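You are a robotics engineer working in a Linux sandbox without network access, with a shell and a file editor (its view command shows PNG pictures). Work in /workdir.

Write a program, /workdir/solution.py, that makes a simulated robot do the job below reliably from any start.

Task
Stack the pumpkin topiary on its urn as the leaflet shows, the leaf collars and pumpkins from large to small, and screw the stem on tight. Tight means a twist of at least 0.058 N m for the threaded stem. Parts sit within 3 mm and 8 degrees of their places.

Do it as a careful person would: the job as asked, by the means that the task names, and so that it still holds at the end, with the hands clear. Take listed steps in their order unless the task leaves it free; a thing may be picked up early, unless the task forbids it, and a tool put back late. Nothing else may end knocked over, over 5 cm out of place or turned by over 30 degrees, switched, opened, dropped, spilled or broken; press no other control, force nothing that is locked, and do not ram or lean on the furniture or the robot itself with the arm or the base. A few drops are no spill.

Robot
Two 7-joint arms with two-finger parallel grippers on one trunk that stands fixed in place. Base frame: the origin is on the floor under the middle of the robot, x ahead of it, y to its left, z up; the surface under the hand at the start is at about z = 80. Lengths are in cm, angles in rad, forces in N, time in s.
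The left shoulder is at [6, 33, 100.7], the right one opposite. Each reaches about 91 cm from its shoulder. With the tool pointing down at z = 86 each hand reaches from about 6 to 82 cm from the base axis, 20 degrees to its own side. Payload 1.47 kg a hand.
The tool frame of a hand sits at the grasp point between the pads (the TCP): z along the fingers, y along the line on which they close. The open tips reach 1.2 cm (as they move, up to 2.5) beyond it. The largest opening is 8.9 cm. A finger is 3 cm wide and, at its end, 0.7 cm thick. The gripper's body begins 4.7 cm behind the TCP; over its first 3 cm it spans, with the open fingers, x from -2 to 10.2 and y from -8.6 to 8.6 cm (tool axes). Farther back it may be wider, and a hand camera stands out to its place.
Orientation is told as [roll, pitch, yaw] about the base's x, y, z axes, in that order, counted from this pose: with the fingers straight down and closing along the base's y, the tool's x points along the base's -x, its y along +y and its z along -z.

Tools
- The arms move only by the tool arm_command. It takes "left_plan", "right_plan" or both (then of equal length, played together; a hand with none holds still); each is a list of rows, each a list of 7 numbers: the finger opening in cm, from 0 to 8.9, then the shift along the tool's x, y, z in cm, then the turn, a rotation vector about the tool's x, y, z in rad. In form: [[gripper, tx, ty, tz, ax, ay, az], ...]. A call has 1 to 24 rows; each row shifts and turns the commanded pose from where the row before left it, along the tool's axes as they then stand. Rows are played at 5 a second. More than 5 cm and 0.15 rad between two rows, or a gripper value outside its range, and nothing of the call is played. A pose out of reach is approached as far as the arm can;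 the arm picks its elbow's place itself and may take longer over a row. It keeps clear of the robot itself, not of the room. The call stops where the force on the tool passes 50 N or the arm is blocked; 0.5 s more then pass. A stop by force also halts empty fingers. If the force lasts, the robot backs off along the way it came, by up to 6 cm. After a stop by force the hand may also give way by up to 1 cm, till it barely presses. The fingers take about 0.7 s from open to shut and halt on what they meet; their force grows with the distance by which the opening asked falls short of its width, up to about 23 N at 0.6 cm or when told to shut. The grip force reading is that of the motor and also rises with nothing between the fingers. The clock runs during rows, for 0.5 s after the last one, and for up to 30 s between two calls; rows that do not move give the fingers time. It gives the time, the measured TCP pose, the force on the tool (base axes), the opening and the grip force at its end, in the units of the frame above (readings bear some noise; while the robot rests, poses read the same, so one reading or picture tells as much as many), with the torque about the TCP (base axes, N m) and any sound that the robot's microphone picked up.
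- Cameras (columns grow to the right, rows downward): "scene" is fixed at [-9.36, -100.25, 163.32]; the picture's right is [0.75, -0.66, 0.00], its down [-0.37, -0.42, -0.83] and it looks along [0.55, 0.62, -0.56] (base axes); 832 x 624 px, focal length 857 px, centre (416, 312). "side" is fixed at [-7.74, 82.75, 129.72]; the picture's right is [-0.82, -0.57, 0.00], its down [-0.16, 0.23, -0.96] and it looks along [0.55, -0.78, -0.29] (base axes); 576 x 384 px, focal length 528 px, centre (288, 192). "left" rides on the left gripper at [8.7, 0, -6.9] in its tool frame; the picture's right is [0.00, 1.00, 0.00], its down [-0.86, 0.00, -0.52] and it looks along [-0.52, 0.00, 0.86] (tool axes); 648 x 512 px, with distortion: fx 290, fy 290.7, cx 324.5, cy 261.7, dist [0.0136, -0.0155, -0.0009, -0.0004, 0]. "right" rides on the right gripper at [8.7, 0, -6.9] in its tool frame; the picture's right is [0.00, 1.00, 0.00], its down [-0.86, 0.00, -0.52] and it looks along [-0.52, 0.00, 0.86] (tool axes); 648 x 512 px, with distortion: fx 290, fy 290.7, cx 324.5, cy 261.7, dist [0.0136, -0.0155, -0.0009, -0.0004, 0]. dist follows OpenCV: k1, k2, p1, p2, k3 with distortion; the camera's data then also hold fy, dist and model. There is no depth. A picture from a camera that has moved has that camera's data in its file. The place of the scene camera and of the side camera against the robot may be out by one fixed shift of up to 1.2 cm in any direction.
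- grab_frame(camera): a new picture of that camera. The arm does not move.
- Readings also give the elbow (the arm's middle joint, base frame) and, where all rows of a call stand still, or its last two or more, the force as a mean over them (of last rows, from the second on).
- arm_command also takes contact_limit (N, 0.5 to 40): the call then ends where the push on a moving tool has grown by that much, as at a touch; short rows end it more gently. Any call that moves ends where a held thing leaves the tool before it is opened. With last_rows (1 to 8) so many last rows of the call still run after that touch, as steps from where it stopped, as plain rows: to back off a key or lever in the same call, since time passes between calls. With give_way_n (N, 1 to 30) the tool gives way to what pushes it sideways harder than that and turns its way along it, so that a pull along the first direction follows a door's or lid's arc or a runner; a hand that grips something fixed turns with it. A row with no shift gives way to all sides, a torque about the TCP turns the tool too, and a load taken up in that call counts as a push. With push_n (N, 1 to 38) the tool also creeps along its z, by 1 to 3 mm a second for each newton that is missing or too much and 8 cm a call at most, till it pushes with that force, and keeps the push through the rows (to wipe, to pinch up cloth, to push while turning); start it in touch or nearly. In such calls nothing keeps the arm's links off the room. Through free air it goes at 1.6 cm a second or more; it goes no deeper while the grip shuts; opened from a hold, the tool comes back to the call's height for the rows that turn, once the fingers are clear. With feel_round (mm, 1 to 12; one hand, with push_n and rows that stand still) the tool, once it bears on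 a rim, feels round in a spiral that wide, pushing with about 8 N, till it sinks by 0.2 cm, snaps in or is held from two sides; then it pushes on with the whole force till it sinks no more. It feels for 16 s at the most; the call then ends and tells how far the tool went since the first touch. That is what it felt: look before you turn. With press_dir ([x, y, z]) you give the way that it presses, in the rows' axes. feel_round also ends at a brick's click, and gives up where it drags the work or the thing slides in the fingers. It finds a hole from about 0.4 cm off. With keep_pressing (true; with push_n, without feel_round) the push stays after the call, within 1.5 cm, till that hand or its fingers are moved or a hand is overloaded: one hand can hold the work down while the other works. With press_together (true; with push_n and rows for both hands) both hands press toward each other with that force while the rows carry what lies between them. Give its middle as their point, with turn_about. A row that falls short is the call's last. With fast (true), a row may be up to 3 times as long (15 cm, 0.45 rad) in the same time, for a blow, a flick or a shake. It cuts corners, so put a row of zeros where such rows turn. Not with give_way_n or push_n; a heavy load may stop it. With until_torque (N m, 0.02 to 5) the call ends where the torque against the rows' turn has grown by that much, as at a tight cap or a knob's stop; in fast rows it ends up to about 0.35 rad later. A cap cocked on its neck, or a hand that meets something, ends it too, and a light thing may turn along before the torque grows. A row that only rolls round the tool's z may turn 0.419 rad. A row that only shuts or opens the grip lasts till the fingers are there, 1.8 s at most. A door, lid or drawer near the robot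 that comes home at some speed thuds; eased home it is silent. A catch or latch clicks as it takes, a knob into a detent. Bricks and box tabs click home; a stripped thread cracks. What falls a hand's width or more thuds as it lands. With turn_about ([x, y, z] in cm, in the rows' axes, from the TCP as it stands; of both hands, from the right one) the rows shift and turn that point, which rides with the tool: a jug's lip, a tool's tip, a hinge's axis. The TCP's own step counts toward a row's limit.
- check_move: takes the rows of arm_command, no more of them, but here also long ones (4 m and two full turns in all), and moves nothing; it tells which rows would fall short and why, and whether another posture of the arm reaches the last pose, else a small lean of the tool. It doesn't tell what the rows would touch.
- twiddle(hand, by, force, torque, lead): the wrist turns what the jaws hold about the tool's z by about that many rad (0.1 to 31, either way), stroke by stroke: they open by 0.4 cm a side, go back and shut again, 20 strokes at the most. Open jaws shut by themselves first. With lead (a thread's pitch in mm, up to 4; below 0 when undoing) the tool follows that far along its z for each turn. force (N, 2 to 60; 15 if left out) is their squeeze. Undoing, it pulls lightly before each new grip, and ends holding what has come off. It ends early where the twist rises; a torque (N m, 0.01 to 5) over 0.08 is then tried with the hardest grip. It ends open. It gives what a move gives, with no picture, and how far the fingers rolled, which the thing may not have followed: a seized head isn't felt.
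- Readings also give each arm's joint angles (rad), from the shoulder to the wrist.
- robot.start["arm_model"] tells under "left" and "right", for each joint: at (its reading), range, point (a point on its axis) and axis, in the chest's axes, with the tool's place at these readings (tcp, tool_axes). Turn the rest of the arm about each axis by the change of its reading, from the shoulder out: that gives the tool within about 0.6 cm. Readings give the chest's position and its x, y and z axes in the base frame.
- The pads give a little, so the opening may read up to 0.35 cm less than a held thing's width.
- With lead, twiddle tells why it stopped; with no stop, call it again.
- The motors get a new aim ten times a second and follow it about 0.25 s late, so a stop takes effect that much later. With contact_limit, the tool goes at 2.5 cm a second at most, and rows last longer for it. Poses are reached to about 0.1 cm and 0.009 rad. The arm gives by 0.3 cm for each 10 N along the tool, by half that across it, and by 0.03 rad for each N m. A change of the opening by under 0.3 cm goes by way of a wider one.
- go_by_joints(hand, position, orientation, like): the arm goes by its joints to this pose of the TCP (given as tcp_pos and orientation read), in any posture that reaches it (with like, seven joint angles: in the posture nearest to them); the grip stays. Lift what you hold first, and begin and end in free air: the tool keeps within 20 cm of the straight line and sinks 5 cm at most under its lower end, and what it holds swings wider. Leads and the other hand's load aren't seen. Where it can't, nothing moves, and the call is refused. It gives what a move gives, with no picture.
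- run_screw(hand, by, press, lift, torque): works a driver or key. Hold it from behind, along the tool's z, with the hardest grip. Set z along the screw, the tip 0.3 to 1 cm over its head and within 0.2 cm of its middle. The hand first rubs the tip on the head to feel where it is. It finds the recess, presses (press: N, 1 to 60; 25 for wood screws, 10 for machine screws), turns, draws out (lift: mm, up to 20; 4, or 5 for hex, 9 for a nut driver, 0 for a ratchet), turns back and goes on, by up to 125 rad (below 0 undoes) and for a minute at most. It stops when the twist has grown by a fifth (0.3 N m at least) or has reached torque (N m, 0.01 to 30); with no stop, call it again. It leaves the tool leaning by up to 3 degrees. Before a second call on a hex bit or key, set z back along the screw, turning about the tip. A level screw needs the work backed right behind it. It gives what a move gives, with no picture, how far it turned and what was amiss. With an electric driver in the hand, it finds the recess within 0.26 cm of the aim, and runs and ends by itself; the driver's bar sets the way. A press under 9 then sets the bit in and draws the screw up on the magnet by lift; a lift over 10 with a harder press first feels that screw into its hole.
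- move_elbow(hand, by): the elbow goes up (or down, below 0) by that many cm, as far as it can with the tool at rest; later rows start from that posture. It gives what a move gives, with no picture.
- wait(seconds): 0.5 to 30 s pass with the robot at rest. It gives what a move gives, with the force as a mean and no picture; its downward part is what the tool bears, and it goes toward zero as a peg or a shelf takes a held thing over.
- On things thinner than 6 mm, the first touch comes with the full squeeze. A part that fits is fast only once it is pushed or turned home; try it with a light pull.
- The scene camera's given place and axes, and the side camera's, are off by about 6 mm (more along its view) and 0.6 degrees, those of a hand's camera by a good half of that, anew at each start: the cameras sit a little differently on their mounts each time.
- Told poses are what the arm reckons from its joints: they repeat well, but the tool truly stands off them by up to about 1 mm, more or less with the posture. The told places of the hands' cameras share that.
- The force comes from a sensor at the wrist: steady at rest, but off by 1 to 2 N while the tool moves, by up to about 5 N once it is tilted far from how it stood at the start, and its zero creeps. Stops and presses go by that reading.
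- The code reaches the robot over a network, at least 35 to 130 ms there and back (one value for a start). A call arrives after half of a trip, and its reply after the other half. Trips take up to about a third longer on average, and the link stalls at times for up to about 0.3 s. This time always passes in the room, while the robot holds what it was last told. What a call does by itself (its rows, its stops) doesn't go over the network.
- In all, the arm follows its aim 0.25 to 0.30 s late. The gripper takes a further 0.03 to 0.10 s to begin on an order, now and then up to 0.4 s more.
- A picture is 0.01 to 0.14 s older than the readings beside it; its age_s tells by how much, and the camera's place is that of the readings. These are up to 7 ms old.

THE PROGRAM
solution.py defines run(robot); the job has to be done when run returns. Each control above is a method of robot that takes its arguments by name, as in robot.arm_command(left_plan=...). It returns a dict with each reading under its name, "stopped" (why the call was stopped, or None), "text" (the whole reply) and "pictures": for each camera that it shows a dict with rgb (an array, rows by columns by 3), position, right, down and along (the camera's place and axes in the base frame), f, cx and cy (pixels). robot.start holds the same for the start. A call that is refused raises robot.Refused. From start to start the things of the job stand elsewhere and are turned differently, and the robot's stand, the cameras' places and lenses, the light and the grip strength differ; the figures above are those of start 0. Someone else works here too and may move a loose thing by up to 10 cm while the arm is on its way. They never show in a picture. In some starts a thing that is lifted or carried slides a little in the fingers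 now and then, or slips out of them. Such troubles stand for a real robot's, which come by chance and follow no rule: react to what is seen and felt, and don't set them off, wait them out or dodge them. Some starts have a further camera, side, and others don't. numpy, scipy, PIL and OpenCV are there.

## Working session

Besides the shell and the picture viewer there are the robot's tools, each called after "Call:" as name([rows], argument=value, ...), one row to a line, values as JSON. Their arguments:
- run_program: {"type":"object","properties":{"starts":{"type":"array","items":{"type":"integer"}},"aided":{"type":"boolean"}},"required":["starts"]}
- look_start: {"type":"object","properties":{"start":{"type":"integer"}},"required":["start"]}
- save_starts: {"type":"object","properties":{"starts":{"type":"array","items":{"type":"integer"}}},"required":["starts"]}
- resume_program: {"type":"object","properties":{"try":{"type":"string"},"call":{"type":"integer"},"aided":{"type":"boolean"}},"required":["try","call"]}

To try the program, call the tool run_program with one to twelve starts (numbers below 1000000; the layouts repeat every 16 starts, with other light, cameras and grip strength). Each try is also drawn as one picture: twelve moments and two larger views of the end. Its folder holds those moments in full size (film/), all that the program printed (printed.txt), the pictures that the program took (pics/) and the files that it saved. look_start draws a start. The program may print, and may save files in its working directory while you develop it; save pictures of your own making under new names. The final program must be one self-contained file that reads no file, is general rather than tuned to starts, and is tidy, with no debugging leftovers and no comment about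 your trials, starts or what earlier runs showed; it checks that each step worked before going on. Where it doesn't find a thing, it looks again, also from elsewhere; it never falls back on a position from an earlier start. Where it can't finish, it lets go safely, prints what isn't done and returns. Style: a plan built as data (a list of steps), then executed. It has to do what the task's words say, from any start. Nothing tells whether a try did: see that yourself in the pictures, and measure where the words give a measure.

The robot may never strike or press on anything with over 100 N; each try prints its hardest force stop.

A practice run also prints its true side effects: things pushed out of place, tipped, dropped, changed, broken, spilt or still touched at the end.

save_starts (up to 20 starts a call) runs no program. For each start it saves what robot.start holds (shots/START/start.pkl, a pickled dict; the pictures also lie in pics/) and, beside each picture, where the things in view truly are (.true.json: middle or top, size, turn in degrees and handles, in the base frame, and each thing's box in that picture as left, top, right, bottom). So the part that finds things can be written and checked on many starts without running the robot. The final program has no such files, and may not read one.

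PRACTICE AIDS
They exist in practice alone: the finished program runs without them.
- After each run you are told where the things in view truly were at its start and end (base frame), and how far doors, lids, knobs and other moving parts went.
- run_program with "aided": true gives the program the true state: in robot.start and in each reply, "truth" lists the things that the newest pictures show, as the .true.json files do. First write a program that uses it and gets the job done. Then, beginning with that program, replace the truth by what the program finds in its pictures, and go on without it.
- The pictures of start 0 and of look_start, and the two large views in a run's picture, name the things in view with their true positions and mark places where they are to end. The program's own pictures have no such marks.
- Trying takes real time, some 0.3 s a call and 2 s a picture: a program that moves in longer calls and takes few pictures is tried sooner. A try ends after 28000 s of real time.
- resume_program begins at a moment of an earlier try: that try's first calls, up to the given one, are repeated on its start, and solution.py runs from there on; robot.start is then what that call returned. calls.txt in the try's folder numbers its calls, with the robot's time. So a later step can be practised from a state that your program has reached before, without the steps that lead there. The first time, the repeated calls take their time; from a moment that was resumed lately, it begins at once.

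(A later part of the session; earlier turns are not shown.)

```bash
cd /workdir && cat dev/src/70_fit.py dev/src/75_grip.py
```

```text
# ---------------------------------------------------------------- measuring things from close by

def profile_of(part):
    """(radius, height) along the side of a pumpkin, the stem or a collar's hub, from the bottom up."""
    if part.kind == "collar":
        return np.array([(1.3, -0.3), (1.3, 0.0), (1.3, 0.3), (1.3, 0.6), (1.27, 0.78), (1.0, 0.8)])
    if part.kind == "stem":
        return np.array([(0.8, -1.7), (0.98, -1.69), (0.95, -1.45), (0.8, -0.9), (0.72, -0.2), (0.7, 0.6), (0.75, 1.3),
                         (0.78, 1.69), (0.6, 1.7)])
    angles = np.linspace(-1.75, 1.75, 19)
    return np.stack([part.radius * (0.42 + 0.55 * np.cos(angles)), part.height / 2 * np.sin(angles)], -1)


def silhouette(part):
    """A trace that gives the points where a camera's sight grazes the part, and the normals there."""
    profile, outward = profile_of(part), circle(1, count=36)[1]
    slope = unit(unit(np.diff(profile, axis=0, prepend=profile[:1])) + unit(np.diff(profile, axis=0, append=profile[-1:])))
    mesh = np.stack([profile[:, :1, None] * outward + profile[:, 1:, None] * UP,
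                     slope[:, 1:, None] * outward - slope[:, :1, None] * UP], 2)

    def trace(eye):
        facing = ((eye - mesh[:, :, 0]) * mesh[:, :, 1]).sum(-1)
        grazed = []
        for a, b, at, to in ((facing[:-1], facing[1:], mesh[:-1], mesh[1:]),
                             (facing, np.roll(facing, 1, 1), mesh, np.roll(mesh, 1, 1))):
            turns = a * b < 0
            grazed.append(at[turns] + (a / (a - b + 1e-12))[turns, None, None] * (to - at)[turns])
        return np.concatenate(grazed).transpose(1, 0, 2)
    return trace


def rim(radius, z):
    """A trace of a circle on a top face, which shows only from above."""
    points, outward = circle(radius, z, max(20, int(12 * radius)))
    return lambda eye: (points, outward) if unit(eye - z * UP)[2] > 0.4 else (points[:0], outward[:0])


def traced(view, pose, trace):
    """The trace's points that the camera sees, their pixels, and the outward directions in the picture."""
    points, normals = trace(pose.inverse().apply(view.camera.p))
    seen = view.sees(pose.apply(points))
    pixels = view.project(pose.apply(points[seen]))
    return points[seen], pixels, unit(view.project(pose.apply(points[seen] + 0.01 * normals[seen])) - pixels)


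def colour_edge(*colours):
    """An edge is scored from the pixels just inside and just outside it; this one by where these colours end."""
    def score(view, inner, outer):
        image = view.share(*colours)
        return sample(image, inner) - sample(image, outer)
    return score


def hole_edge(view, inner, outer):
    return np.tanh((sample(view.tones, outer) - sample(view.tones, inner))[..., 0] / 0.6)


def body_edge(*colours):
    """Any step in tone, and more so where these colours end."""
    def score(view, inner, outer):
        contrast = norm((sample(view.tones, outer) - sample(view.tones, inner)) / (0.5, 0.09, 0.15))
        return 0.6 * np.tanh(contrast) + 0.4 * colour_edge(*colours)(view, inner, outer)
    return score


def colours_of(part):
    """The colours that the gripped body of a part may show."""
    return ("twine",) if part.kind == "collar" else LOOK_ALIKE.get(part.colour, (part.colour,))


def outlines_of(part):
    """What a thing shows from most sides, as pairs of a trace and its edge."""
    if part.kind == "urn":
        return [(rim(MOSS_RADIUS, 0), colour_edge("moss")), (rim(4.88, -0.2), body_edge("white", "paper", "felt"))]
    return [(silhouette(part), body_edge(*colours_of(part)))]


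def search(views, pose, shifts, outlines, width):
    """The mean edge score of the outlines, each a trace and its edge, for each shift of the pose."""
    total, count = np.zeros(len(shifts)), 0
    for view in views:
        for trace, edge in outlines:
            points, _, outward = traced(view, pose, trace)
            pixels = view.project(pose.apply(points) + shifts[:, None])
            total += edge(view, pixels - width * outward, pixels + width * outward).sum(1)
            count += len(points)
    return total / max(count, 1)


def settle(views, pose, outlines, stiffness, reaches=(6, 4, 3, 2)):
    """Fits the pose to the edges near its outlines. Stiffness holds back shifts along x, y, z and tilts.
    Gives the pose and, for each outline, the share of it that lies on an edge."""
    first = pose
    for reach in reaches:
        offsets, marks = np.arange(-reach - 0.5, reach + 0.6, 0.5), []
        for kind, (trace, edge) in enumerate(outlines):
            for view in views:
                points, pixels, outward = traced(view, pose, trace)
                along = pixels[:, None] + offsets[:, None] * outward[:, None]
                found, strength = peak_places(edge(view, along - 1.5 * outward[:, None], along + 1.5 * outward[:, None]), offsets)
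                marks.append((view, points, outward, pixels + found[:, None] * outward, np.clip(2.5 * strength - 0.25, 0, 1), kind))

        def moved(step):
            return Pose(pose.p + step[:3], pose.R @ turn([*step[3:5], 0]))

        def misses(step, weighted=True):
            now = moved(step)
            return [(((view.project(now.apply(points)) - targets) * outward).sum(1) + step[5 + kind]) * (weight if weighted else 1)
                    for view, points, outward, targets, weight, kind in marks]

        def costs(step):
            now = moved(step)
            drift = np.concatenate([now.p - first.p, turn_vector(first.R.T @ now.R)[:2]]) * np.array(stiffness)[[0, 1, 2, 3, 3]]
            return np.concatenate([m / (1 + (m / reach * 2) ** 2) ** 0.35 for m in misses(step)] + [drift, 2 * step[5:]])
        step = least_squares(costs, np.zeros(5 + len(outlines)), max_nfev=8).x
        on_edge = [(np.abs(miss) < 2) * mark[4] for miss, mark in zip(misses(step, False), marks)]
        pose = moved(step)
    shares = [np.concatenate(on_edge[k * len(views):(k + 1) * len(views)]) for k in range(len(outlines))]
    return pose, [share.sum() / max(len(share), 15) for share in shares]


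def hole_darkness(views, middles, axes):
    """How plainly a hole shows at each of these places, each with its axis."""
    total = np.zeros(len(middles))
    side = unit(np.cross(axes, (0.8, 0.6, 0.01)))
    ring = np.einsum("ka,nab->nkb", circle(HOLE_RADIUS, count=12)[0][:, :2], np.stack([side, np.cross(axes, side)], 1))
    for view in views:
        inner, outer = (view.project(middles[:, None] + size * ring) for size in (0.55, 1.5))
        facing = (unit(view.camera.p - middles) * axes).sum(-1)
        total += np.sort(hole_edge(view, inner, outer), 1)[:, 1:7].mean(1) * (facing > 0.3) * view.sees(middles)
    return total / len(views)


def shows_at(views, part, pose):
    """Whether the part's outline shows at this pose, and better there than round about."""
    shifts = lattice(3, 0.25, [0])
    scores = search(views, pose, shifts, outlines_of(part), 2.5)
    return scores[norm(shifts) < 0.4].max() > max(0.35, scores[norm(shifts) > 1].max())


def measure_urn(views, place):
    outlines = outlines_of(URN)
    pose, shifts = Pose(np.array([*place[:2], MOSS_Z]), np.eye(3)), lattice(11.1, 0.3, [0])
    pose = pose.shifted(shifts[search(views, pose, shifts, outlines, 2.5).argmax()])
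    pose, shares = settle(views, pose, outlines, (0, 0, 5, 1000), (3, 2, 2))
    return Pose(np.array([*pose.p[:2], MOSS_Z]), np.eye(3)), np.mean(shares)


def measure_collar(views, part, place):
    tops = np.array([*place[:2], 0]) + lattice(1.35, 0.15, np.arange(81.4, 83.1, 0.25))
    top = tops[hole_darkness(views, tops, np.tile(UP, (len(tops), 1))).argmax()]
    outlines = [(rim(HOLE_RADIUS, 0), hole_edge), (rim(HUB_RADIUS - 0.1, 0), colour_edge("twine"))]
    pose, (share, _) = settle(views, Pose(top, np.eye(3)), outlines, (0, 0, 0, 1000), (3, 2))

    leaves = np.vstack([circle(r, -LEAF_DEPTH, int(14 * r))[0] for r in np.arange(1.8, part.radius + 0.2, 0.22)])
    images = [cv2.GaussianBlur(np.dstack([view.share(part.colour), view.unblocked * (1 - view.share("twine"))]), (0, 0), 1.5)
              for view in views]
    best = np.zeros(3)
    for reach, step in ((0.42, 0.06), (0.06, 0.015)):
        tries = best + lattice(reach, step, np.arange(-1, 2) * step * 2)
        points = pose.p + (leaves - tries[:, None, 2:] * UP) @ turn(tries * (1, 1, 0)).transpose(0, 2, 1)
        leaf, seen = np.moveaxis([sample(image, view.project(points)) for view, image in zip(views, images)], -1, 0)
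        seen = seen ** 4
        mean = (leaf * seen).sum(0) / (seen.sum(0) + 1e-3)
        best = tries[((seen * (leaf - mean) ** 2).sum((0, 2)) / (seen * (leaf - mean.mean()) ** 2 + 1e-6).sum((0, 2))).argmin()]
    return Pose(pose.p, turn(best * (1, 1, 0))).backed(part.height / 2), share * min(1, 3 * mean.mean())


def measure_pumpkin(views, part, place):
    body, = outlines_of(part)
    pose, shifts = Pose(np.array([*place[:2], TABLE_Z + part.height / 2]), np.eye(3)), lattice(1.5, 0.3, [0, 0.45, 0.9])
    pose = pose.shifted(shifts[search(views, pose, shifts, [body], 6).argmax()])
    pose, (share,) = settle(views, pose, [body], (0, 0, 0, 30), (8, 5))
    depth = 0.82 * part.height / 2
    axes = np.vstack([circle(math.sin(tilt), math.cos(tilt), int(1 + 120 * math.sin(tilt)))[0] for tilt in np.arange(0, 1.3, 0.05)])
    darkness = hole_darkness(views, pose.p + depth * axes, axes)
    if darkness.max() > 0.3:
        pose = Pose(pose.p, frame_along(axes[darkness.argmax()]))
        pose, (share, _) = settle(views, pose, [body, (rim(HOLE_RADIUS, depth), hole_edge)], (0, 0, 0, 0), (4, 3, 3))
    else:
        fits = [settle(views, Pose(pose.p, frame_along(axis)), [body], (0, 0, 0, 3)) for axis in circle(0.92, 0.39, 6)[0]]
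        pose, (share,) = max(fits, key=lambda fit: fit[1])
        pose = Pose(pose.p, frame_along(pose.axis * np.sign(pose.axis[2])))
    inside = pose.p + circle(0.55 * part.radius, count=12)[0]
    filling = np.mean([sample(view.share(*colours_of(part)), view.project(inside)) for view in views])
    return pose, share * min(1, 2.5 * filling)


def measure_stem(views, place):
    body, = outlines_of(STEM)
    standing = [(Pose(np.array([*place[:2], TABLE_Z + 1.7]), np.eye(3)), [body, (rim(0.78, 1.7), body[1])], 15)]
    lying = [(Pose(np.array([*place[:2], TABLE_Z + 0.9]), frame_along(axis)), [body], 10) for axis in circle(1, -0.06, 16)[0]]
    shifts, tries = lattice(1.8, 0.2, [0, BOARD_Z - TABLE_Z]), []
    for pose, outlines, stiffness in standing + lying:
        scores = search(views, pose, shifts, outlines, 3)
        tries.append((scores.max(), pose.shifted(shifts[scores.argmax()]), outlines, stiffness))
    tries = tries[:1] + sorted(tries[1:], key=lambda one: -one[0])[:4]
    fits = [settle(views, pose, outlines, (0, 0, 10, stiffness), (4, 3, 2)) for _, pose, outlines, stiffness in tries]
    pose, shares = max(fits, key=lambda fit: fit[1][0])
    return pose, shares[0]


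def measure(views, part, place):
    """The pose of a part's middle, with z along its hole, and how well that fits the pictures, from 0 to 1."""
    if part.kind == "urn":
        return measure_urn(views, place)
    if part.kind == "stem":
        return measure_stem(views, place)
    return (measure_collar if part.kind == "collar" else measure_pumpkin)(views, part, place)


# ---------------------------------------------------------------- ways to take and put a part

YAWS = np.arange(24) * np.pi / 12
BACK_OFF = 6.0
STROKE = np.pi / 3
UPRIGHT = 0.09
# Leans of the tool against the part's axis. With the camera on the low side, the rod passes the gripper's body.
THREADING_LEANS = {"collar": (0.66, 0.55, 0.3), "pumpkin": (0.66, 0.55, 0.3), "stem": (0.0, 0.3, 0.5, 0.7)}
MOVING_LEANS = {"collar": (0.0, 0.35, -0.35, 0.6, -0.6), "pumpkin": (0.0, 0.35, -0.35, 0.65, -0.65, -0.95),
                "stem": (0.0, 0.35, -0.35, -0.8, -0.95, -1.1)}
LOOKS = ((0, -0.2), (2, -0.55), (0, 0.1), (0, 0.4), (7, -0.2), (7, 0.3), (6, 0.6), (13, 0.6))


@dataclass
class Grasp:
    """A part's pose, the tool's lean against it, the route to take it and the route to put it where it is to go."""
    pose: Pose
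    lean: float
    take: Route
    put: Route

    @property
    def cost(self):
        return self.take.cost + self.put.cost


def opening_for(part):
    return part.grip_width + 2.2


def with_level_y(pose):
    return Pose(pose.p, turn([0, 0, math.atan2(pose.axis[1], pose.axis[0])]) @ turn([0, angle_between(UP, pose.axis), 0]))


def tool_at(part, pose, yaw, lean):
    """The tool's pose that holds a part by its axis, as deep as the finger tips may go."""
    sine, cosine = math.sin(lean), math.cos(lean)
    height, offset, lowest = {"collar": (0.3, 1.5 * sine, -0.4), "pumpkin": (0.0, 0.6 * sine, 0.4 - part.height / 2),
                              "stem": (0.7, 0.0, -0.6) if abs(lean) < 0.5 else (0.9, -0.9 * sine, -1.35)}[part.kind]
    bite = min(1.3, (height - lowest - FINGER_HALF_WIDTH * abs(sine) + offset * sine) / cosine)
    axes = tool_axes(yaw, lean)
    return pose @ Pose(height * UP - axes @ (offset, 0, tip_reach(part.grip_width) - bite), axes)


def finger_room(space, part, tool):
    """How free the fingers are round a part and on their way to it; below zero they would touch something."""
    corners = [(x, side * (gap / 2 + y), tip_reach(gap)) for gap in (part.grip_width, opening_for(part))
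               for x in (-FINGER_HALF_WIDTH, FINGER_HALF_WIDTH) for side in (-1, 1) for y in (0, 0.7)]
    corners, balls = tool.apply(corners), gripper_balls(opening_for(part))[0]
    if (corners[:, 2] - space.floor_at(corners)).min() < 0.05:
        return -1.0
    return space.gaps(tool.apply(balls[:, :3]), balls[:, 3], (part,), floor=False).min() - 0.15


def table_route(hand, part, poses, lean):
    """The best route down to a part at one of these poses on the table and away again, or None."""
    space, ways, costs = hand.rig.space, [], []
    for pose, yaw in ((pose, yaw) for pose in poses for yaw in YAWS):
        tool = tool_at(part, pose, yaw, lean)
        room = finger_room(space, part, tool)
        if room > 0 and tool.axis[2] < -0.35:
            away = tool.shifted(UP).backed(BACK_OFF)
            load = np.vstack([balls_of(part, pose.shifted(UP + share * (away.p - tool.p - UP))) for share in (0.3, 0.6, 1)])
            squeeze = -min(space.gaps(load[:, :3], load[:, 3], (part,), floor=False).min() - 0.3, 0)
            ways.append([away, tool.backed(2), tool])
            costs.append(1 / min(room + 0.3, 2) + 4 * squeeze + 0.4 * abs(lean) + 3 * abs(tool.R[2, 1]))
    return hand.best_way(ways, opening_for(part), costs, (part,), least=0.3)


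def seat_of(part, urn):
    """The pose of a part in the finished topiary."""
    below = sum(other.height for other in STACK[:STACK.index(part)])
    return urn.shifted((below + part.height / 2) * UP)


def over_rod(part, urn, gap):
    return urn.shifted((ROD_TOP_Z - MOSS_Z + gap + part.height / 2) * UP)


def rod_route(hand, part, lean):
    """The best route from a look at the urn over the rod, down to the part's seat and away, or None.
    For the stem it takes in the swing of a stroke."""
    urn, ways = hand.rig.space.poses[URN], []
    for yaw in YAWS:
        over, seat = (tool_at(part, pose, yaw, lean) for pose in (over_rod(part, urn, 2.2), seat_of(part, urn)))
        if part is STEM:
            swung = tool_at(part, seat_of(part, urn).shifted(UP), yaw - STROKE, lean)
            ending = [seat.backed(4.5), seat, swung, swung.backed(3.5)]
        else:
            ending = [seat, seat.backed(BACK_OFF + 1)]
        ways.append([over.shifted(UP - (3 + 9 * lean) * heading(yaw)), over, *ending])
    return hand.best_way(ways, opening_for(part), 2 * lean * (part is STEM), (part,), least=0.5)


def threading_grasp(hands, part, pose):
    """The best way to take a part straight to the rod; None if it is tilted or hemmed in."""
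    if angle_between(pose.axis, UP) > UPRIGHT:
        return None
    pose, options = Pose(pose.p + (pose.axis - UP) * 0.45 * part.height, np.eye(3)), []
    for hand, lean in ((hand, lean) for hand in hands for lean in THREADING_LEANS[part.kind]):
        put = rod_route(hand, part, lean)
        take = put and table_route(hand, part, [pose], lean)
        options.append(take and Grasp(pose, lean, take, put))
    return cheapest(options)


def setting_route(hand, part, lean):
    """The best route that stands a part upright on a free spot from which it can be threaded, or None."""
    space = hand.rig.space
    return table_route(hand, part, space.free_spots(part, np.array([48, 18 * hand.side - 8, TABLE_Z]), 3), lean)


def moving_grasp(hands, part, pose):
    """The best way to stand a part on a free spot. A pumpkin that leans a little rights itself, however it is held."""
    poses = [with_level_y(pose)]
    if part.kind == "pumpkin" and angle_between(pose.axis, UP) < 0.65:
        poses.append(Pose(pose.p, np.eye(3)))
    for taken_as in poses:
        takes = [(lean, table_route(hand, part, [taken_as], lean)) for hand in hands for lean in MOVING_LEANS[part.kind]]
        options = []
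        for lean, take in sorted((one for one in takes if one[1]), key=lambda one: one[1].cost):
            if not options or take.cost < cheapest(options).cost - 2.5:
                put = setting_route(take.hand, part, lean)
                options += [Grasp(taken_as, lean, take, put)] if put else []
        if options:
            return cheapest(options)
    return None


def looking_route(hand, part, place):
    """The best route to three views of a place from above, or None."""
    ways, costs = [], []
    near, spread = (29.0, 7.0) if part is URN else (15.5, 5.0)
    for farther, lean in LOOKS:
        for yaw in YAWS[::2]:
            slant = max(0, lean + 0.15)
            middle = place + (near + farther) * (math.cos(slant) * UP - math.sin(slant) * heading(yaw))
            eyes = np.array([middle + spread * heading(yaw + angle) for angle in (np.pi, 1.05, -1.05)])
            sights = place + np.linspace(0.1, 1, 12)[:, None, None] * (eyes - place)
            hidden = (hand.rig.space.gaps(sights, 0.7 * part.radius, (part,), floor=False) < 0).any(0).sum()
            ways.append([tool_for_camera(eye, tool_axes(yaw, lean)) for eye in eyes])
            costs.append(1.2 * abs(lean + 0.2) + 0.25 * farther + 1.0 * hidden * (part is not URN))
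    return hand.best_way(ways, WIDE_OPEN, costs, least=1.5)
```

```bash
cd /workdir && cat dev/src/80_job.py
```

```text
# ---------------------------------------------------------------- the job

SURVEY_Z = 112.0
SURVEY_STOPS = {"right": ((50, -48, 0.3), (62, -40, 0.2), (50, -28, 0.1), (62, -18, 0.0), (50, -8, 0.0)),
                "left": ((50, 22, -0.6), (62, 12, -0.5), (50, 4, -0.3), (68, -2, -0.3))}
LEAST_LIKENESS = {"urn": 0.4, "collar": 0.35, "pumpkin": 0.35, "stem": 0.14}
LEAST_FIT = {"urn": 0.3, "collar": 0.6, "pumpkin": 0.4, "stem": 0.58}
THREAD_PITCH = 0.1
THREAD_DEPTH = 0.6
SEATING_TWIST = 0.1
FIRM_TWIST = 0.14
ATTEMPTS = 8


class Job(Rig):
    """The steps of the plan."""

    def __init__(self, robot):
        super().__init__(robot)
        self.stacked, self.missed = [], None
        self.random = np.random.default_rng(0)

    @property
    def loose(self):
        return [part for part in (URN, *STACK) if part not in self.stacked and all(hand.part != part for hand in self.hands.values())]

    @property
    def free_hands(self):
        return [hand for hand in self.hands.values() if hand.part is None]

    def take_over(self, route):
        """Clears the other arm away and goes to the beginning of a route."""
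        route.hand.other.park()
        route.hand.enter(route)

    def views_along(self, hand, stops, spread):
        """Pictures from high above the stops, each (x, y, yaw), scattered by this spread."""
        hand.other.park()
        hand.grip(WIDE_OPEN)
        views = []
        for stop in stops:
            x, y, yaw = stop + self.random.uniform(-1, 1, 3) * (spread, spread, spread / 15)
            turns = np.array([0, -0.3, 0.3, -0.6, 0.6])
            ways = [[Pose(np.array([x, y, SURVEY_Z]), tool_axes(yaw + by, 0))] for by in turns]
            route = hand.best_way(ways, WIDE_OPEN, 2 * np.abs(turns))
            if route:
                hand.enter(route)
                views.append(hand.look())
        return views

    def calibrate(self, hand, views):
        """Learns where the hand's camera sits and how it shows colours. Gives the views with that applied."""
        for attempt in range(4):
            hand.mount = find_mount(views) or find_mount(views[-2:])
            hand.board_tone = find_board_tone(views)
            if hand.mount and hand.board_tone is not None:
                return [View(view.picture, hand.mount, hand.board_tone) for view in views]
            views = views + self.views_along(hand, [(56, -8 + 10 * hand.side, -0.4 * hand.side)] * 2, 6)
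        raise Trouble(f"the {hand.name} camera could not be calibrated")

    def overview(self, spread):
        views = []
        for hand in self.free_hands:
            taken = self.views_along(hand, SURVEY_STOPS[hand.name], spread)
            views += taken if hand.mount else self.calibrate(hand, taken)
        return views

    def notice(self, views, parts):
        """Notes where these things show in the views, if not where they were thought to be. Gives those that show."""
        seen = []
        for part, ((score, place), *_) in spot(views, parts, 1).items():
            if score > LEAST_LIKENESS[part.kind]:
                seen.append(part)
                if part not in self.space.poses or norm((self.space.poses[part].p - place)[:2]) > 1.5:
                    self.space.poses[part] = Pose(place, np.eye(3))
        return seen

    def survey(self):
        """Finds the urn, the parts and whatever is in the way."""
        views = []
        for attempt in range(3):
            views += self.overview(4 * attempt)
            missing = set(self.loose) - set(self.notice(views, self.loose))
            if not missing:
                self.space.set_room(*map_room(views, {part: pose.p for part, pose in self.space.poses.items()}))
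                return
        raise Trouble("not found: " + ", ".join(sorted(part.name for part in missing)))

    def close_views(self, part, place):
        """Three pictures of a place from close by, or none if no hand gets there."""
        route = cheapest(looking_route(hand, part, place) for hand in self.free_hands)
        if route is None:
            return []
        hand = route.hand
        hand.grip(WIDE_OPEN)
        self.take_over(route)
        views = [hand.look()]
        for pose in route.poses[1:]:
            hand.go(pose, contact_limit=15)
            views.append(hand.look())
        return views

    def inspect(self, part, place):
        """Measures a thing at a place, or near by if it shows there. Gives its pose or None."""
        for _ in range(2):
            views = self.close_views(part, place)
            if not views:
                break
            pose, fit = measure(views, part, place)
            if fit > LEAST_FIT[part.kind] and (part is URN or self.has_room(part, pose.p)):
                if norm((pose.p - place)[:2]) < 2.5:
                    return pose
                place = pose.p
            else:
                score, place = spot(views, [part], 1)[part][0]
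                if score < LEAST_LIKENESS[part.kind] or not self.has_room(part, place):
                    break
            self.space.poses[part] = Pose(place, np.eye(3))
        return None

    def has_room(self, part, place):
        """Whether a part could be at this place, and not some other thing that is known."""
        return self.space.gaps(place[None], 0.0, (part,), floor=False)[0] > 0.3

    def locate(self, part):
        """Measures a thing where it was last seen; if it isn't there, searches all over."""
        places = [self.space.poses[part].p] if part in self.space.poses else []
        for attempt in range(3):
            if attempt or not places:
                views = self.overview(3 * attempt)
                self.notice(views, self.loose)
                places = [place for score, place in spot(views, [part])[part]
                          if score > 0.6 * LEAST_LIKENESS[part.kind] and self.has_room(part, place)]
            for place in places:
                pose = self.inspect(part, place)
                if pose:
                    self.set_pose(part, pose)
                    return pose
        raise DeadEnd(f"the {part.name} was not found")

    def set_pose(self, part, pose):
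        self.space.poses[part] = pose
        if part is URN:
            self.space.poses.update({other: seat_of(other, pose) for other in self.stacked})

    def take(self, part, grasp):
        hand, (away, near, at) = grasp.take.hand, grasp.take.poses
        hand.grip(opening_for(part))
        self.take_over(grasp.take)
        if not shows_at([hand.look()], part, self.space.poses[part]) and self.missed is not part:
            self.missed = part
            raise Trouble(f"the {part.name} is no longer there")
        self.missed = None
        hand.go(near, shift=1.0, contact_limit=6)
        if hand.move(at, shift=0.4, contact_limit=5) and norm(hand.pose.p - at.p) > 0.35:
            raise Trouble(f"the fingers met something at the {part.name}")
        hand.grip(0)
        hand.part, hand.held = part, hand.pose.inverse() @ grasp.pose
        hand.held.p[1] = (at.inverse() @ grasp.pose).p[1]
        hand.check_grip()
        del self.space.poses[part]
        hand.go(at.shifted(1.6 * UP), shift=0.12)  # slowly, so that a fabric leaf under the part stays behind
        hand.go(away, shift=2.0)
        hand.check_grip()

    def let_go(self, hand, back):
        self.space.poses[hand.part] = hand.pose @ hand.held
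        hand.grip(opening_for(hand.part) - 0.6)
        hand.part = None
        hand.go(hand.pose.backed(back), shift=2.0)

    def set_down(self, route):
        hand, at = route.hand, route.poses[-1]
        self.take_over(route)
        hand.check_grip()
        if not hand.move(at.shifted(0.7 * UP), shift=1.0, contact_limit=5):
            hand.move(at.shifted(-0.5 * UP), shift=0.15, contact_limit=3)
        self.let_go(hand, BACK_OFF)

    def approach_rod(self, hand, lean):
        """Brings the held part next to the rod and makes sure that the urn is where it was. Gives the tool's axes."""
        for _ in range(2):
            route = rod_route(hand, hand.part, lean)
            if route is None:
                raise Trouble(f"the {hand.name} arm can't bring the {hand.part.name} to the rod")
            self.take_over(route)
            hand.check_grip()
            if shows_at([hand.look()], URN, self.space.poses[URN]):
                return route.poses[1].R
            self.locate(URN)
        raise Trouble("the urn does not show where it was measured")

    def thread(self, hand, axes):
        """Lowers the held part onto the tip of the rod, feeling for the hole if it stops on the tip."""
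        part, urn = hand.part, self.space.poses[URN]
        entered = over_rod(part, urn, -0.2 if part is STEM else -1.0).p[2]

        def tool_for(gap):
            return Pose(over_rod(part, urn, gap).p - axes @ hand.held.p, axes)
        hand.go(tool_for(2.2))
        if not hand.move(tool_for(0.7), shift=0.5, contact_limit=4):
            hand.move(tool_for(-1.5), shift=0.2, contact_limit=3)
        if hand.holds and height_held(hand) > entered:
            touched = hand.pose
            hand.play([[0] * 7] * 3, push_n=3, feel_round=5, press_dir=(axes.T @ -UP).tolist())
            if hand.pose.p[2] > touched.p[2] - 0.15:
                hand.move(touched, shift=0.2)
        hand.check_grip()
        if height_held(hand) > entered + 0.25:
            raise Trouble(f"the {part.name} did not go onto the rod")

    def slide_down(self, hand):
        """Takes the held part down the rod until it rests on what is below."""
        seat = seat_of(hand.part, self.space.poses[URN]).p[2]
        for above, shift, limit in ((0.8, 1.0, 8), (-0.6, 0.3, 4)):
            if hand.holds and height_held(hand) > seat + above:
                hand.move(hand.pose.shifted((seat + above - height_held(hand)) * UP), shift=shift, contact_limit=limit)
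        self.let_go(hand, BACK_OFF)

    def screw_on(self, hand):
        """Turns the stem a flat at a time, swinging the tool round the rod. Once the wrist feels it seat, it is turned
        harder, with the urn pressed to the table so that it doesn't roll along."""
        start, strokes = hand.pose, 0
        seated, stops, firm_stops = False, 0, 0
        while firm_stops < 2 and stops < 6:
            rest = STROKE + turn_vector(hand.pose.R @ start.R.T)[2]
            if rest < 0.2:
                rest, strokes = STROKE, strokes + 1
                turns = strokes * STROKE / (2 * np.pi)
                if turns > THREAD_DEPTH / THREAD_PITCH + 3:
                    self.let_go(hand, 4)
                    raise DeadEnd("the stem does not get tight")
                hand.go(start.shifted(-min(THREAD_PITCH * turns, THREAD_DEPTH) * UP))
            hand.grip(0)
            hand.check_grip()
            stopped = bool(hand.swing(rest, FIRM_TWIST, press=5) if seated else hand.swing(rest, SEATING_TWIST))
            hand.grip(STEM.grip_width + 1.2)
            seated, stops, firm_stops = stopped, stops + stopped, firm_stops + (stopped and seated)
        self.let_go(hand, 4)

    def sits(self, part):
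        """Looks at the topiary from above: measures the urn anew, and tells whether the part is in its place."""
        urn = self.space.poses[URN]
        views = self.close_views(URN, urn.p)
        if not views:
            raise Trouble("no hand can look at the urn")
        pose, fit = measure(views, URN, urn.p)
        if fit > LEAST_FIT["urn"] and norm(pose.p - urn.p) > 0.15:
            urn = pose
        if shows_at(views, part, seat_of(part, urn)):
            self.stacked.append(part)
        self.set_pose(URN, urn)
        return part in self.stacked

    def recover(self):
        """After trouble: frees the hands, and stands what they still hold on the table."""
        for hand in self.hands.values():
            if hand.part and not hand.holds:
                self.space.poses.setdefault(hand.part, Pose(np.array([*hand.pose.p[:2], TABLE_Z + 2]), np.eye(3)))
                hand.part = None
            if hand.part:
                urn = self.space.poses[URN]
                at_rod = norm(((hand.pose @ hand.held).p - urn.p)[:2]) < 2
                rise = over_rod(hand.part, urn, 2).p[2] - height_held(hand) if at_rod else 2
                hand.move(hand.pose.shifted(rise * UP), shift=1.0, contact_limit=10)
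                route = setting_route(hand, hand.part, -math.atan2(hand.held.axis[0], -hand.held.axis[2]))
                if route is None:
                    raise Trouble(f"no free spot for the {hand.part.name}")
                self.set_down(route)
            else:
                hand.grip(max(hand.gap + 1.5, hand.asked_gap))
                if hand.clearance(hand.q[None])[0] < 2:
                    hand.move(hand.pose.backed(4), shift=1.0, contact_limit=10)

    def pick_up(self, part):
        """Takes a part so that it can go on the rod; one that lies badly for that is first stood on a free spot."""
        hands = list(self.hands.values())
        for _ in range(3):
            pose = self.locate(part)
            grasp = threading_grasp(hands, part, pose)
            if grasp:
                self.take(part, grasp)
                return grasp
            grasp = moving_grasp(hands, part, pose)
            if grasp is None:
                break
            self.take(part, grasp)
            self.set_down(grasp.put)
        raise Trouble(f"there is no good way to take the {part.name}")

    def fit_on(self, part, fasten):
        """Puts a part on the rod and fastens it there, until the pictures show it in its place."""
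        for _ in range(ATTEMPTS):
            may_sit = False
            try:
                self.recover()
                grasp = self.pick_up(part)
                hand = grasp.take.hand
                axes = self.approach_rod(hand, grasp.lean)
                may_sit = part is not STEM
                self.thread(hand, axes)
                fasten(self, hand)
                may_sit = True
            except DeadEnd:
                raise
            except Trouble as trouble:
                print(f"Trouble with the {part.name}: {trouble}")
                may_sit = may_sit and not hand.holds
                if may_sit:
                    self.recover()
            if may_sit and self.sits(part):
                return
        raise Trouble(f"the {part.name} could not be fitted")

    def withdraw(self):
        self.recover()
        for hand in self.hands.values():
            hand.park()

    def give_up(self):
        """Puts down what the hands hold and takes them away, as far as that can be done."""
        try:
            self.withdraw()
        except Trouble as trouble:
            print(f"The hands could not be taken away: {trouble}")


def height_held(hand):
    return (hand.pose @ hand.held).p[2]


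PLAN = [
    ("find the things", Job.survey),
    ("measure the urn", Job.locate, URN),
    *((f"stack the {part.name}", Job.fit_on, part, Job.slide_down) for part in STACK[:-1]),
    ("screw the stem on tight", Job.fit_on, STEM, Job.screw_on),
    ("take the hands away", Job.withdraw),
]


def run(robot):
    job = Job(robot)
    for number, (_, step, *arguments) in enumerate(PLAN):
        try:
            step(job, *arguments)
        except Exception as trouble:
            print(f"Stopped: {trouble}. Not done: " + "; ".join(title for title, *_ in PLAN[number:]))
            job.give_up()
            return
    print("The topiary is stacked and its stem is tight.")
```

```bash
cd /workdir && cat dev/hook.py && cat dev/mk.sh dev/ex.sh && cat dev/off.py
```

```text
# ======== development hooks (not in the final program)
import pickle as _pk, time as _tm, sys as _sys
np.set_printoptions(precision=2, suppress=True, linewidth=200)
_SHORT = {URN: 'urn', LARGE_COLLAR: 'cL', LARGE_PUMPKIN: 'pL', MIDDLE_COLLAR: 'cM', MIDDLE_PUMPKIN: 'pM', SMALL_COLLAR: 'cS', SMALL_PUMPKIN: 'pS', STEM: 'stem'}
_T, _LOG, _STACK, _N = {}, [], [], [0]
_print = print
def print(*a):
    with open('debug.txt', 'a') as f: _print(*a, file=f)
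    if str(a[0]).startswith(('Trouble', 'The hands', 'Stopped', 'The topiary', 'sim time')): _print(*a)
def _tname(t):
    if t['name'] == 'leaf collar': return {8.4: 'cL', 6.8: 'cM', 5.7: 'cS'}[t['size'][0]]
    return {'large topiary pumpkin': 'pL', 'middle-sized topiary pumpkin': 'pM', 'small topiary pumpkin': 'pS', 'threaded stem': 'stem', 'topiary urn': 'urn'}.get(t['name'])
class _Spy:
    def __init__(s, r): s.r = r; s.start = r.start; s.Refused = r.Refused; s.t = 0; s.see(r.start)
    def see(s, d):
        for t in d.get('truth') or []:
            if _tname(t):
                n = _tname(t); _T[n] = t
    def __getattr__(s, k):
        def f(**a):
            _N[0] += 1; d = getattr(s.r, k)(**a); s.see(d); s.t = d.get('time', s.t)
            if k != 'grab_frame' and ((d.get('stopped') and not (_T and 'turn_about' in a)) or 'feel_round' in a or 'sound' in d['text'] or 'thud' in d['text']):
                h = a.get('hand') or ('left' if 'left_plan' in a else 'right')
                ex = [l for l in d['text'].split('\n') if l and not l.startswith(('left_', 'right_', 'time', 'chest', 'stopped', 'left joints', 'right joints'))]
                print(f'    #{_N[0]} {_STACK[-1] if _STACK else ""} {k} {"FEEL" if "feel_round" in a else ""} stop={str(d["stopped"]).replace("the force on the tool changed by as much as", "LIMIT")[:60]} z={d[h+"_tcp_pos"][2]:.2f} F={np.array(d[h+"_force"])} Tz={d[h+"_wrist_torque"][2]} gap={d[h+"_finger_gap"]}', str(ex)[:260])
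            return d
        return f
_look = Hand.look
def _look2(s):
    v = _look(s); p = dict(v.picture)
    _LOG.append(dict(tag='/'.join(_STACK), n=_N[0], cam=s.name, pic=p, T=dict(_T), gap=s.gap, mount=s.mount and (s.mount.p, s.mount.R), tone=s.board_tone,
                     part=s.part and _SHORT[s.part], held=s.part and (s.held.p.copy(), s.held.R), poses={_SHORT[k]: (x.p, x.R) for k, x in s.rig.space.poses.items()}))
    if s.part and _T:
        t = _T[_SHORT[s.part]]; d = np.array(t['centre']) - (v.tool @ s.held).p
        print(f'    #{_N[0]} HELD {_SHORT[s.part]} true-thought {d} in tool {v.tool.R.T @ d} tilt {t["tilt"]} gap {s.gap}; urn true-thought {np.array(_T["urn"]["centre"][:2]) - s.rig.space.poses[URN].p[:2]}')
    return v
Hand.look = _look2
def _wrap(name):
    f = getattr(Job, name)
    def g(s, *a, **k):
        _STACK.append(name + ''.join(' ' + _SHORT[x] for x in a if isinstance(x, Part)))
        try: return f(s, *a, **k)
        finally: _STACK.pop()
    setattr(Job, name, g)
for _n in [n for n, f in vars(Job).items() if callable(f) and not n.startswith('_') and n not in ('has_room', 'set_pose', 'take_over')]: _wrap(_n)
PLAN = [(t, *[getattr(Job, x.__name__) if callable(x) else x for x in a]) for t, *a in PLAN]
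_take = Job.take
def _take2(s, part, grasp):
    _take(s, part, grasp)
    if _T: grasp.take.hand.look()
Job.take = _take2
_swing = Hand.swing
def _swing2(s, angle, twist, press=0):
    r = _swing(s, angle, twist, press); _N.append(0)
    if _T and (r or press or len(_N) > 35 or len(_N) == 2):
        s.rig.robot.grab_frame(camera='scene'); u, t = _T['urn'], _T['stem']
        print(f"    #{_N[0]} swing {len(_N) - 1} {np.degrees(angle):.0f} {twist} {r and r[8:17]} z {s.pose.p[2]:.2f} gap {s.gap} urn {u['centre'][:2]} y{u['yaw']:.0f} stem z {t['centre'][2]} rel {(u['yaw'] - t['yaw']) % 360:.0f}")
    return r
Hand.swing = _swing2
_measure = measure
def measure(views, part, place):
    pose, fit = _measure(views, part, place); t = _T.get(_SHORT[part])
    print(f'  #{_N[0]} measured {_SHORT[part]} {pose.p} tilt {np.degrees(angle_between(pose.axis, UP)):.0f} fit {fit:.2f}', f'| err {pose.p - t["centre"]} tilt {t["tilt"]}' if t else '')
    return pose, fit
def _show(name):
    f = globals()[name]
    def g(*a):
        t0 = _tm.process_time(); r = f(*a)
        print(f'  {name}', r and f'{r.take.hand.name} lean {r.lean} cost {r.take.cost:.1f}+{r.put.cost:.1f} to {r.put.poses[2].p}' if isinstance(r, Grasp) or not r else '', f'{_tm.process_time() - t0:.1f}s'); return r
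    globals()[name] = g
_show('threading_grasp'); _show('moving_grasp')
_shows_at = shows_at
def shows_at(views, part, pose):
    r = _shows_at(views, part, pose); sh = lattice(3, 0.25, [0]); sc = search(views, pose, sh, outlines_of(part), 2.5); t = _T.get(_SHORT[part])
    print(f'    #{_N[0]} shows {_STACK[-1].split()[0]} {_SHORT[part]} {r} {sc[norm(sh) < .4].max():.2f}/{sc[norm(sh) > 1].max():.2f}', f'true off {norm((pose.p - t["centre"])[:2 if part is URN else 3]):.1f}' if t else ''); return r
_fit_on = Job.fit_on
def _fit_on2(s, part, fasten):
    _pk.dump(dict(n=_N[0], cal={k: ((h.mount.p, h.mount.R), h.board_tone) for k, h in s.hands.items()}, room=(s.space.floor, s.space.bare, s.space.distance), stacked=len(s.stacked),
                  poses={_SHORT[k]: (x.p, x.R) for k, x in s.space.poses.items()}, start={k: s.robot.start[k] for k in ('arm_model', 'chest position', 'chest axes')}), open(f'state_{_SHORT[part]}.pkl', 'wb'))
    print(f'== {_SHORT[part]} begins after call {_N[0]}')
    return _fit_on(s, part, fasten)
PLAN = [(t, *[_fit_on2 if x is _fit_on else x for x in a]) for t, *a in PLAN]
def _resume(spy):
    import json; d = _pk.load(open(json.load(open('/workdir/dev/resume.json')), 'rb'))
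    spy.start = dict(spy.start, **d['start']); job = Job(spy); inv = {v: k for k, v in _SHORT.items()}; _N[0] = d['n']
    for k, h in job.hands.items(): h.mount, h.board_tone, h.asked_gap = Pose(*d['cal'][k][0]), d['cal'][k][1], h.gap
    job.space.floor, job.space.bare, job.space.distance = d['room']; job.stacked = list(STACK[:d['stacked']])
    job.space.poses = {inv[k]: Pose(*v) for k, v in d['poses'].items()}
    for _, step, *a in PLAN[2 + d['stacked']:]: step(job, *a)
_run = run
def run(robot):
    spy = _Spy(robot)
    try: (_resume if spy.start['time'] > 1 else _run)(spy)
    finally:
        print('sim time', spy.t, 'calls', _N[0], 'pics', len(_LOG), 'cpu %.0f' % _tm.process_time())
        for e in _LOG: e['pic']['rgb'] = cv2.imencode('.png', e['pic']['rgb'])[1]
        _pk.dump(_LOG, open('log.pkl', 'wb'))
#!/bin/bash
cd /workdir; dev/build.sh; if [ "$1" = final ]; then cp dev/core.py solution.py; else cat dev/core.py dev/hook.py > solution.py; fi; python3 -c "import solution"
#!/bin/bash
# usage: ex.sh run part [expfile]
cd /workdir; dev/mk.sh; cat ${3:-dev/exp.py} >> solution.py; echo "\"/workdir/runs/$1/state_$2.pkl\"" > dev/resume.json; grep "== $2 begins" runs/$1/debug.txt
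import sys,pickle,re; sys.path.insert(0,'/workdir/dev')
import numpy as np, cv2, core as C
np.set_printoptions(precision=2,suppress=True,linewidth=200)
PN={'urn':C.URN,'cL':C.LARGE_COLLAR,'pL':C.LARGE_PUMPKIN,'cM':C.MIDDLE_COLLAR,'pM':C.MIDDLE_PUMPKIN,'cS':C.SMALL_COLLAR,'pS':C.SMALL_PUMPKIN,'stem':C.STEM}
NP={v:k for k,v in PN.items()}
class R:
    class Refused(Exception): pass
class Run:
    def __init__(s,run):
        s.run=run; s.L=pickle.load(open(f'/workdir/runs/{run}/log.pkl','rb')); s.start=int(re.search(r'start(\d+)',run).group(1))
        s.cal={}
        for e in s.L:
            if e['mount'] and e['tone'] is not None: s.cal[e['cam']]=(C.Pose(*e['mount']),e['tone'])
        for k in C.HANDS:
            if k not in s.cal:
                vs=[C.View(dict(e['pic'],rgb=cv2.imdecode(e['pic']['rgb'],1)),C.MOUNT) for e in s.pick('^survey') if e['cam']==k]
                s.cal[k]=(C.find_mount(vs) or C.find_mount(vs[-2:]),C.find_board_tone(vs))
    def view(s,e):
        p=dict(e['pic']); p['rgb']=cv2.imdecode(p['rgb'],1); m,t=s.cal[e['cam']]
        return C.View(p,m,t,e['gap'])
    def pick(s,pat): return [e for e in s.L if re.search(pat,e['tag'])]
    def job(s,n=None):
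        r=R(); r.start=dict(pickle.load(open(f'/workdir/shots/{s.start%16}/start.pkl','rb')))
        j=C.Job(r)
        for k,h in j.hands.items():
            h.mount,h.board_tone=s.cal[k]; r.start[k+'_joint angles']=[-0.01,-0.71,-0.24,2.12,-0.16,1.71,-2.46]
        s.sv=[s.view(e) for e in s.pick('^survey')]
        j.notice(s.sv,j.loose)
        j.space.set_room(*C.map_room(s.sv,{p:x.p for p,x in j.space.poses.items()}))
        if n:
            e=[e for e in s.L if e['n']>=n][0]; j.space.poses={PN[k]:C.Pose(*v) for k,v in e['poses'].items()}
        return j
def sheet(ims,name='dev/v.jpg',cols=4,size=None):
    import os
    if os.path.exists(name): os.remove(name)
    ims=[cv2.resize(np.clip(i,0,255).astype(np.uint8),size or ims[0].shape[1::-1],interpolation=cv2.INTER_AREA if size and size[0]<i.shape[1] else cv2.INTER_CUBIC) for i in ims]
    while len(ims)%cols: ims.append(0*ims[0])
    cv2.imwrite(name,np.vstack([np.hstack(ims[i:i+cols]) for i in range(0,len(ims),cols)])[...,::-1],[1,88])
def room_picture(j,sv):
    ov=C.Overlay(sv,80.5); im=np.dstack([ov.mean(ov.layers(lambda v:np.ascontiguousarray(v.rgb[...,k]))) for k in range(3)])
    im=np.clip(im*1.3,0,255).astype(np.uint8); im=cv2.resize(im,None,fx=2,fy=2)
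    for m,col in ((j.space.floor>80.1,(0,255,0)),(j.space.distance[:,:,2]<0,(255,0,0)),(j.space.distance[:,:,17]<0,(255,0,255)),(j.space.bare,(0,200,255))):
        m=cv2.resize(m.astype(np.uint8),im.shape[1::-1],interpolation=cv2.INTER_NEAREST)
        cv2.drawContours(im,cv2.findContours(m,cv2.RETR_LIST,cv2.CHAIN_APPROX_NONE)[0],-1,col,1)
    return im[::-1,::-1]
```

View /workdir/start0/pics/000_scene.png

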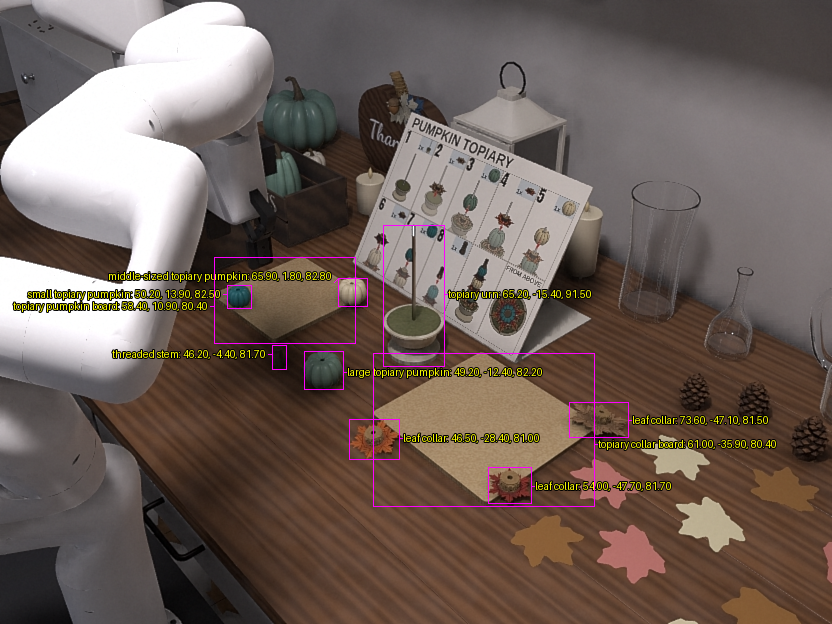

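```bash
cd /workdir && grep -n -B3 -A25 "left the tool" runs/029_start59/debug.txt | cut -c1-260 | head -60; head -c 1500 runs/029_start59/calls.txt; echo; grep -n "approach\|HELD" runs/029_start57/debug.txt | cut -c1-150 | head
```

```text
23-  moving_grasp right lean 0.0 cost 1.9+1.8 to [ 43.   -37.    83.02] 1.6s
24-    #128 shows take pL True 0.88/0.34 true off 0.1
25-    #134 HELD pL true-thought [ 0.08  0.04 -0.08] in tool [-0.08  0.01  0.09] tilt 8 gap 5.81; urn true-thought [-0.02 -0.02]
26:    #137 set_down go_by_joints  stop=stopped (right hand): the held thing left the tool; the comm z=110.97 F=[ 0.1 -0.2 -0.1] Tz=0.0 gap=0.0 ['heard: thud']
27:Trouble with the large pumpkin: the right arm was stopped: stopped (right hand): the held thing left the tool; the commanded pose is now the measured one
28-  #147 measured pL [ 37.07 -37.39  82.41] tilt 66 fit 0.00 | err [ 10.87 -22.09   0.21] tilt 180
29-  #203 measured pL [ 26.11 -15.33  82.33] tilt 2 fit 0.61 | err [-0.09 -0.03  0.13] tilt 180
30-  threading_grasp right lean 0.66 cost 3.3+3.4 to [ 62.81 -13.08  90.68] 1.1s
31-    #209 shows take pL True 0.89/0.51 true off 0.2
32-    #215 HELD pL true-thought [ 0.11 -0.01 -0.05] in tool [-0.02  0.09  0.08] tilt 179 gap 5.81; urn true-thought [-0.02 -0.02]
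33-    #220 HELD pL true-thought [ 0.14  0.09 -0.05] in tool [-0.05  0.13  0.11] tilt 179 gap 5.81; urn true-thought [-0.02 -0.02]
34-    #220 shows approach_rod urn True 0.56/0.26 true off 0.0
35-    #223 thread arm_command  stop=stopped in row 8 (right hand): LIMIT was asked; the commande z=105.86 F=[-1.3 -1.3 -1. ] Tz=0.11 gap=5.81 []
36-    #224 thread arm_command FEEL stop=None z=98.42 F=[-0.5 -0.8 -0.5] Tz=0.08 gap=5.81 ['the right tool went since the first touch: [-0.06, -0.03, -5.99]']
37-    #226 slide_down arm_command  stop=stopped in row 5 (right hand): LIMIT was asked; the commande z=90.73 F=[-0.7 -0.7 -0.2] Tz=0.05 gap=5.81 []
38-  #238 measured urn [ 63.05 -13.14  86.  ] tilt 0 fit 0.71 | err [ 0.05 -0.04 -5.5 ] tilt 0
39-    #238 shows sits pL True 0.90/0.44 true off 0.0
40-== cM begins after call 238
41-  #246 measured cM [ 71.25 -34.43  81.6 ] tilt 2 fit 1.00 | err [ 0.05 -0.03 -0.1 ] tilt 0
42-  threading_grasp right lean 0.66 cost 2.6+1.9 to [ 62.75 -13.54  95.28] 1.2s
43-    #252 shows take cM True 0.79/0.47 true off 0.1
44-    #258 HELD cM true-thought [-0.01  0.06  0.08] in tool [-0.09  0.02 -0.03] tilt 0 gap 2.57; urn true-thought [-0.02 -0.02]
45-    #262 HELD cM true-thought [-0.04  0.08  0.08] in tool [-0.11  0.04 -0.01] tilt 0 gap 2.57; urn true-thought [-0.02 -0.02]
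46-    #262 shows approach_rod urn True 0.53/0.25 true off 0.0
47-    #265 thread arm_command  stop=stopped in row 7 (right hand): LIMIT was asked; the commande z=106.11 F=[-0.7 -0.4  1.1] Tz=-0.02 gap=2.57 []
48-    #266 thread arm_command FEEL stop=None z=100.61 F=[-0.3 -0.2  0.2] Tz=-0.03 gap=2.57 ['the right tool went since the first touch: [-0.08, -0.02, -5.51]']
49-    #268 slide_down arm_command  stop=stopped in row 5 (right hand): LIMIT was asked; the commande z=95.26 F=[0.2 0.1 1.4] Tz=0.01 gap=2.57 []
50-  #279 measured urn [ 63.   -13.27  86.  ] tilt 0 fit 0.51 | err [-0.   -0.17 -5.5 ] tilt 0
51-    #279 shows sits cM True 0.78/0.49 true off 0.2
52-== pM begins after call 279
1 1.4 s go_by_joints
2 3.2 s go_by_joints
3 4.9 s go_by_joints
4 6.7 s go_by_joints
5 8.5 s go_by_joints
6 10.3 s go_by_joints
7 12.1 s go_by_joints
8 12.1 s grab_frame
9 14.8 s go_by_joints
10 16.5 s go_by_joints
11 16.5 s grab_frame
12 18.5 s go_by_joints
13 20.3 s go_by_joints
14 22.2 s go_by_joints
15 23.9 s go_by_joints
16 25.7 s go_by_joints
17 27.5 s go_by_joints
18 27.5 s grab_frame
19 29.6 s go_by_joints
20 32.0 s go_by_joints
21 33.6 s go_by_joints
22 35.9 s go_by_joints
23 37.5 s go_by_joints
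24 37.6 s grab_frame
25 39.0 s go_by_joints
26 39.0 s grab_frame
27 40.7 s go_by_joints
28 42.3 s go_by_joints
29 43.1 s go_by_joints
30 43.2 s grab_frame
31 45.0 s go_by_joints
32 46.8 s go_by_joints
33 48.6 s go_by_joints
34 50.4 s go_by_joints
35 52.2 s go_by_joints
36 53.9 s go_by_joints
37 54.7 s go_by_joints
38 54.8 s grab_frame
39 56.7 s go_by_joints
40 57.5 s go_by_joints
41 57.6 s grab_frame
42 63.0 s go_by_joints
43 64.8 s go_by_joints
44 65.8 s go_by_joints
45 65.9 s grab_frame
46 71.3 s arm_command
47 71.4 s grab_frame
48 76.9 s arm_command
49 76.9 s grab_frame
50 79.3 s go_by_joints
51 81.6 s go_by_joints
52 83.8 s go_by_joints
53 83.9 s grab_frame
54 88.1 s arm_command
55 88.2 s grab_frame
56 92.3 s arm_command
57 92.3 s grab_frame
58 95.1 s arm_command
59 96.9 s go_by_joints
60 97.0 s grab_frame
61 99.7 s arm_command
62 101.3 s arm_command
63 102.5 s arm_command
64 105.7 s arm_command
65 106.9 s arm_command
66 106.9 s grab_frame
67 108.5 s go_by_joints
68 110.7 
7:    #75 HELD cL true-thought [-0.04 -0.31  0.09] in tool [-0.32 -0.04 -0.01] tilt 10 gap 2.6; urn true-thought [ 0.22 -0.21]
12:    #100 HELD cL true-thought [ 0.06 -0.28  0.12] in tool [-0.29 -0.08  0.07] tilt 1 gap 2.6; urn true-thought [ 0.22 -0.21]
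13:    #104 HELD cL true-thought [ 0.16 -0.17  0.17] in tool [-0.27 -0.12 -0.01] tilt 1 gap 2.6; urn true-thought [ 0.22 -0.21]
14:    #104 shows approach_rod urn True 0.91/0.28 true off 0.3
23:    #138 HELD pL true-thought [ 0.18 -0.11  0.03] in tool [-0.2   0.06 -0.07] tilt 24 gap 5.85; urn true-thought [ 0.22 -0.21]
33:    #185 HELD pL true-thought [ 0.07 -0.14  0.01] in tool [ 0.   -0.16 -0.02] tilt 0 gap 5.85; urn true-thought [ 0.22 -0.21]
34:    #189 HELD pL true-thought [ 0.19 -0.09  0.07] in tool [-0.05 -0.21 -0.04] tilt 0 gap 5.85; urn true-thought [ 0.22 -0.21]
35:    #189 shows approach_rod urn True 0.60/0.23 true off 0.3
43:    #226 HELD cM true-thought [ 0.04 -0.1   0.03] in tool [-0.01  0.11 -0.03] tilt 1 gap 2.6; urn true-thought [ 0.06 -0.15]
44:    #231 HELD cM true-thought [ 0.12 -0.2   0.03] in tool [-0.2   0.07  0.09] tilt 1 gap 2.6; urn true-thought [ 0.06 -0.15]
```

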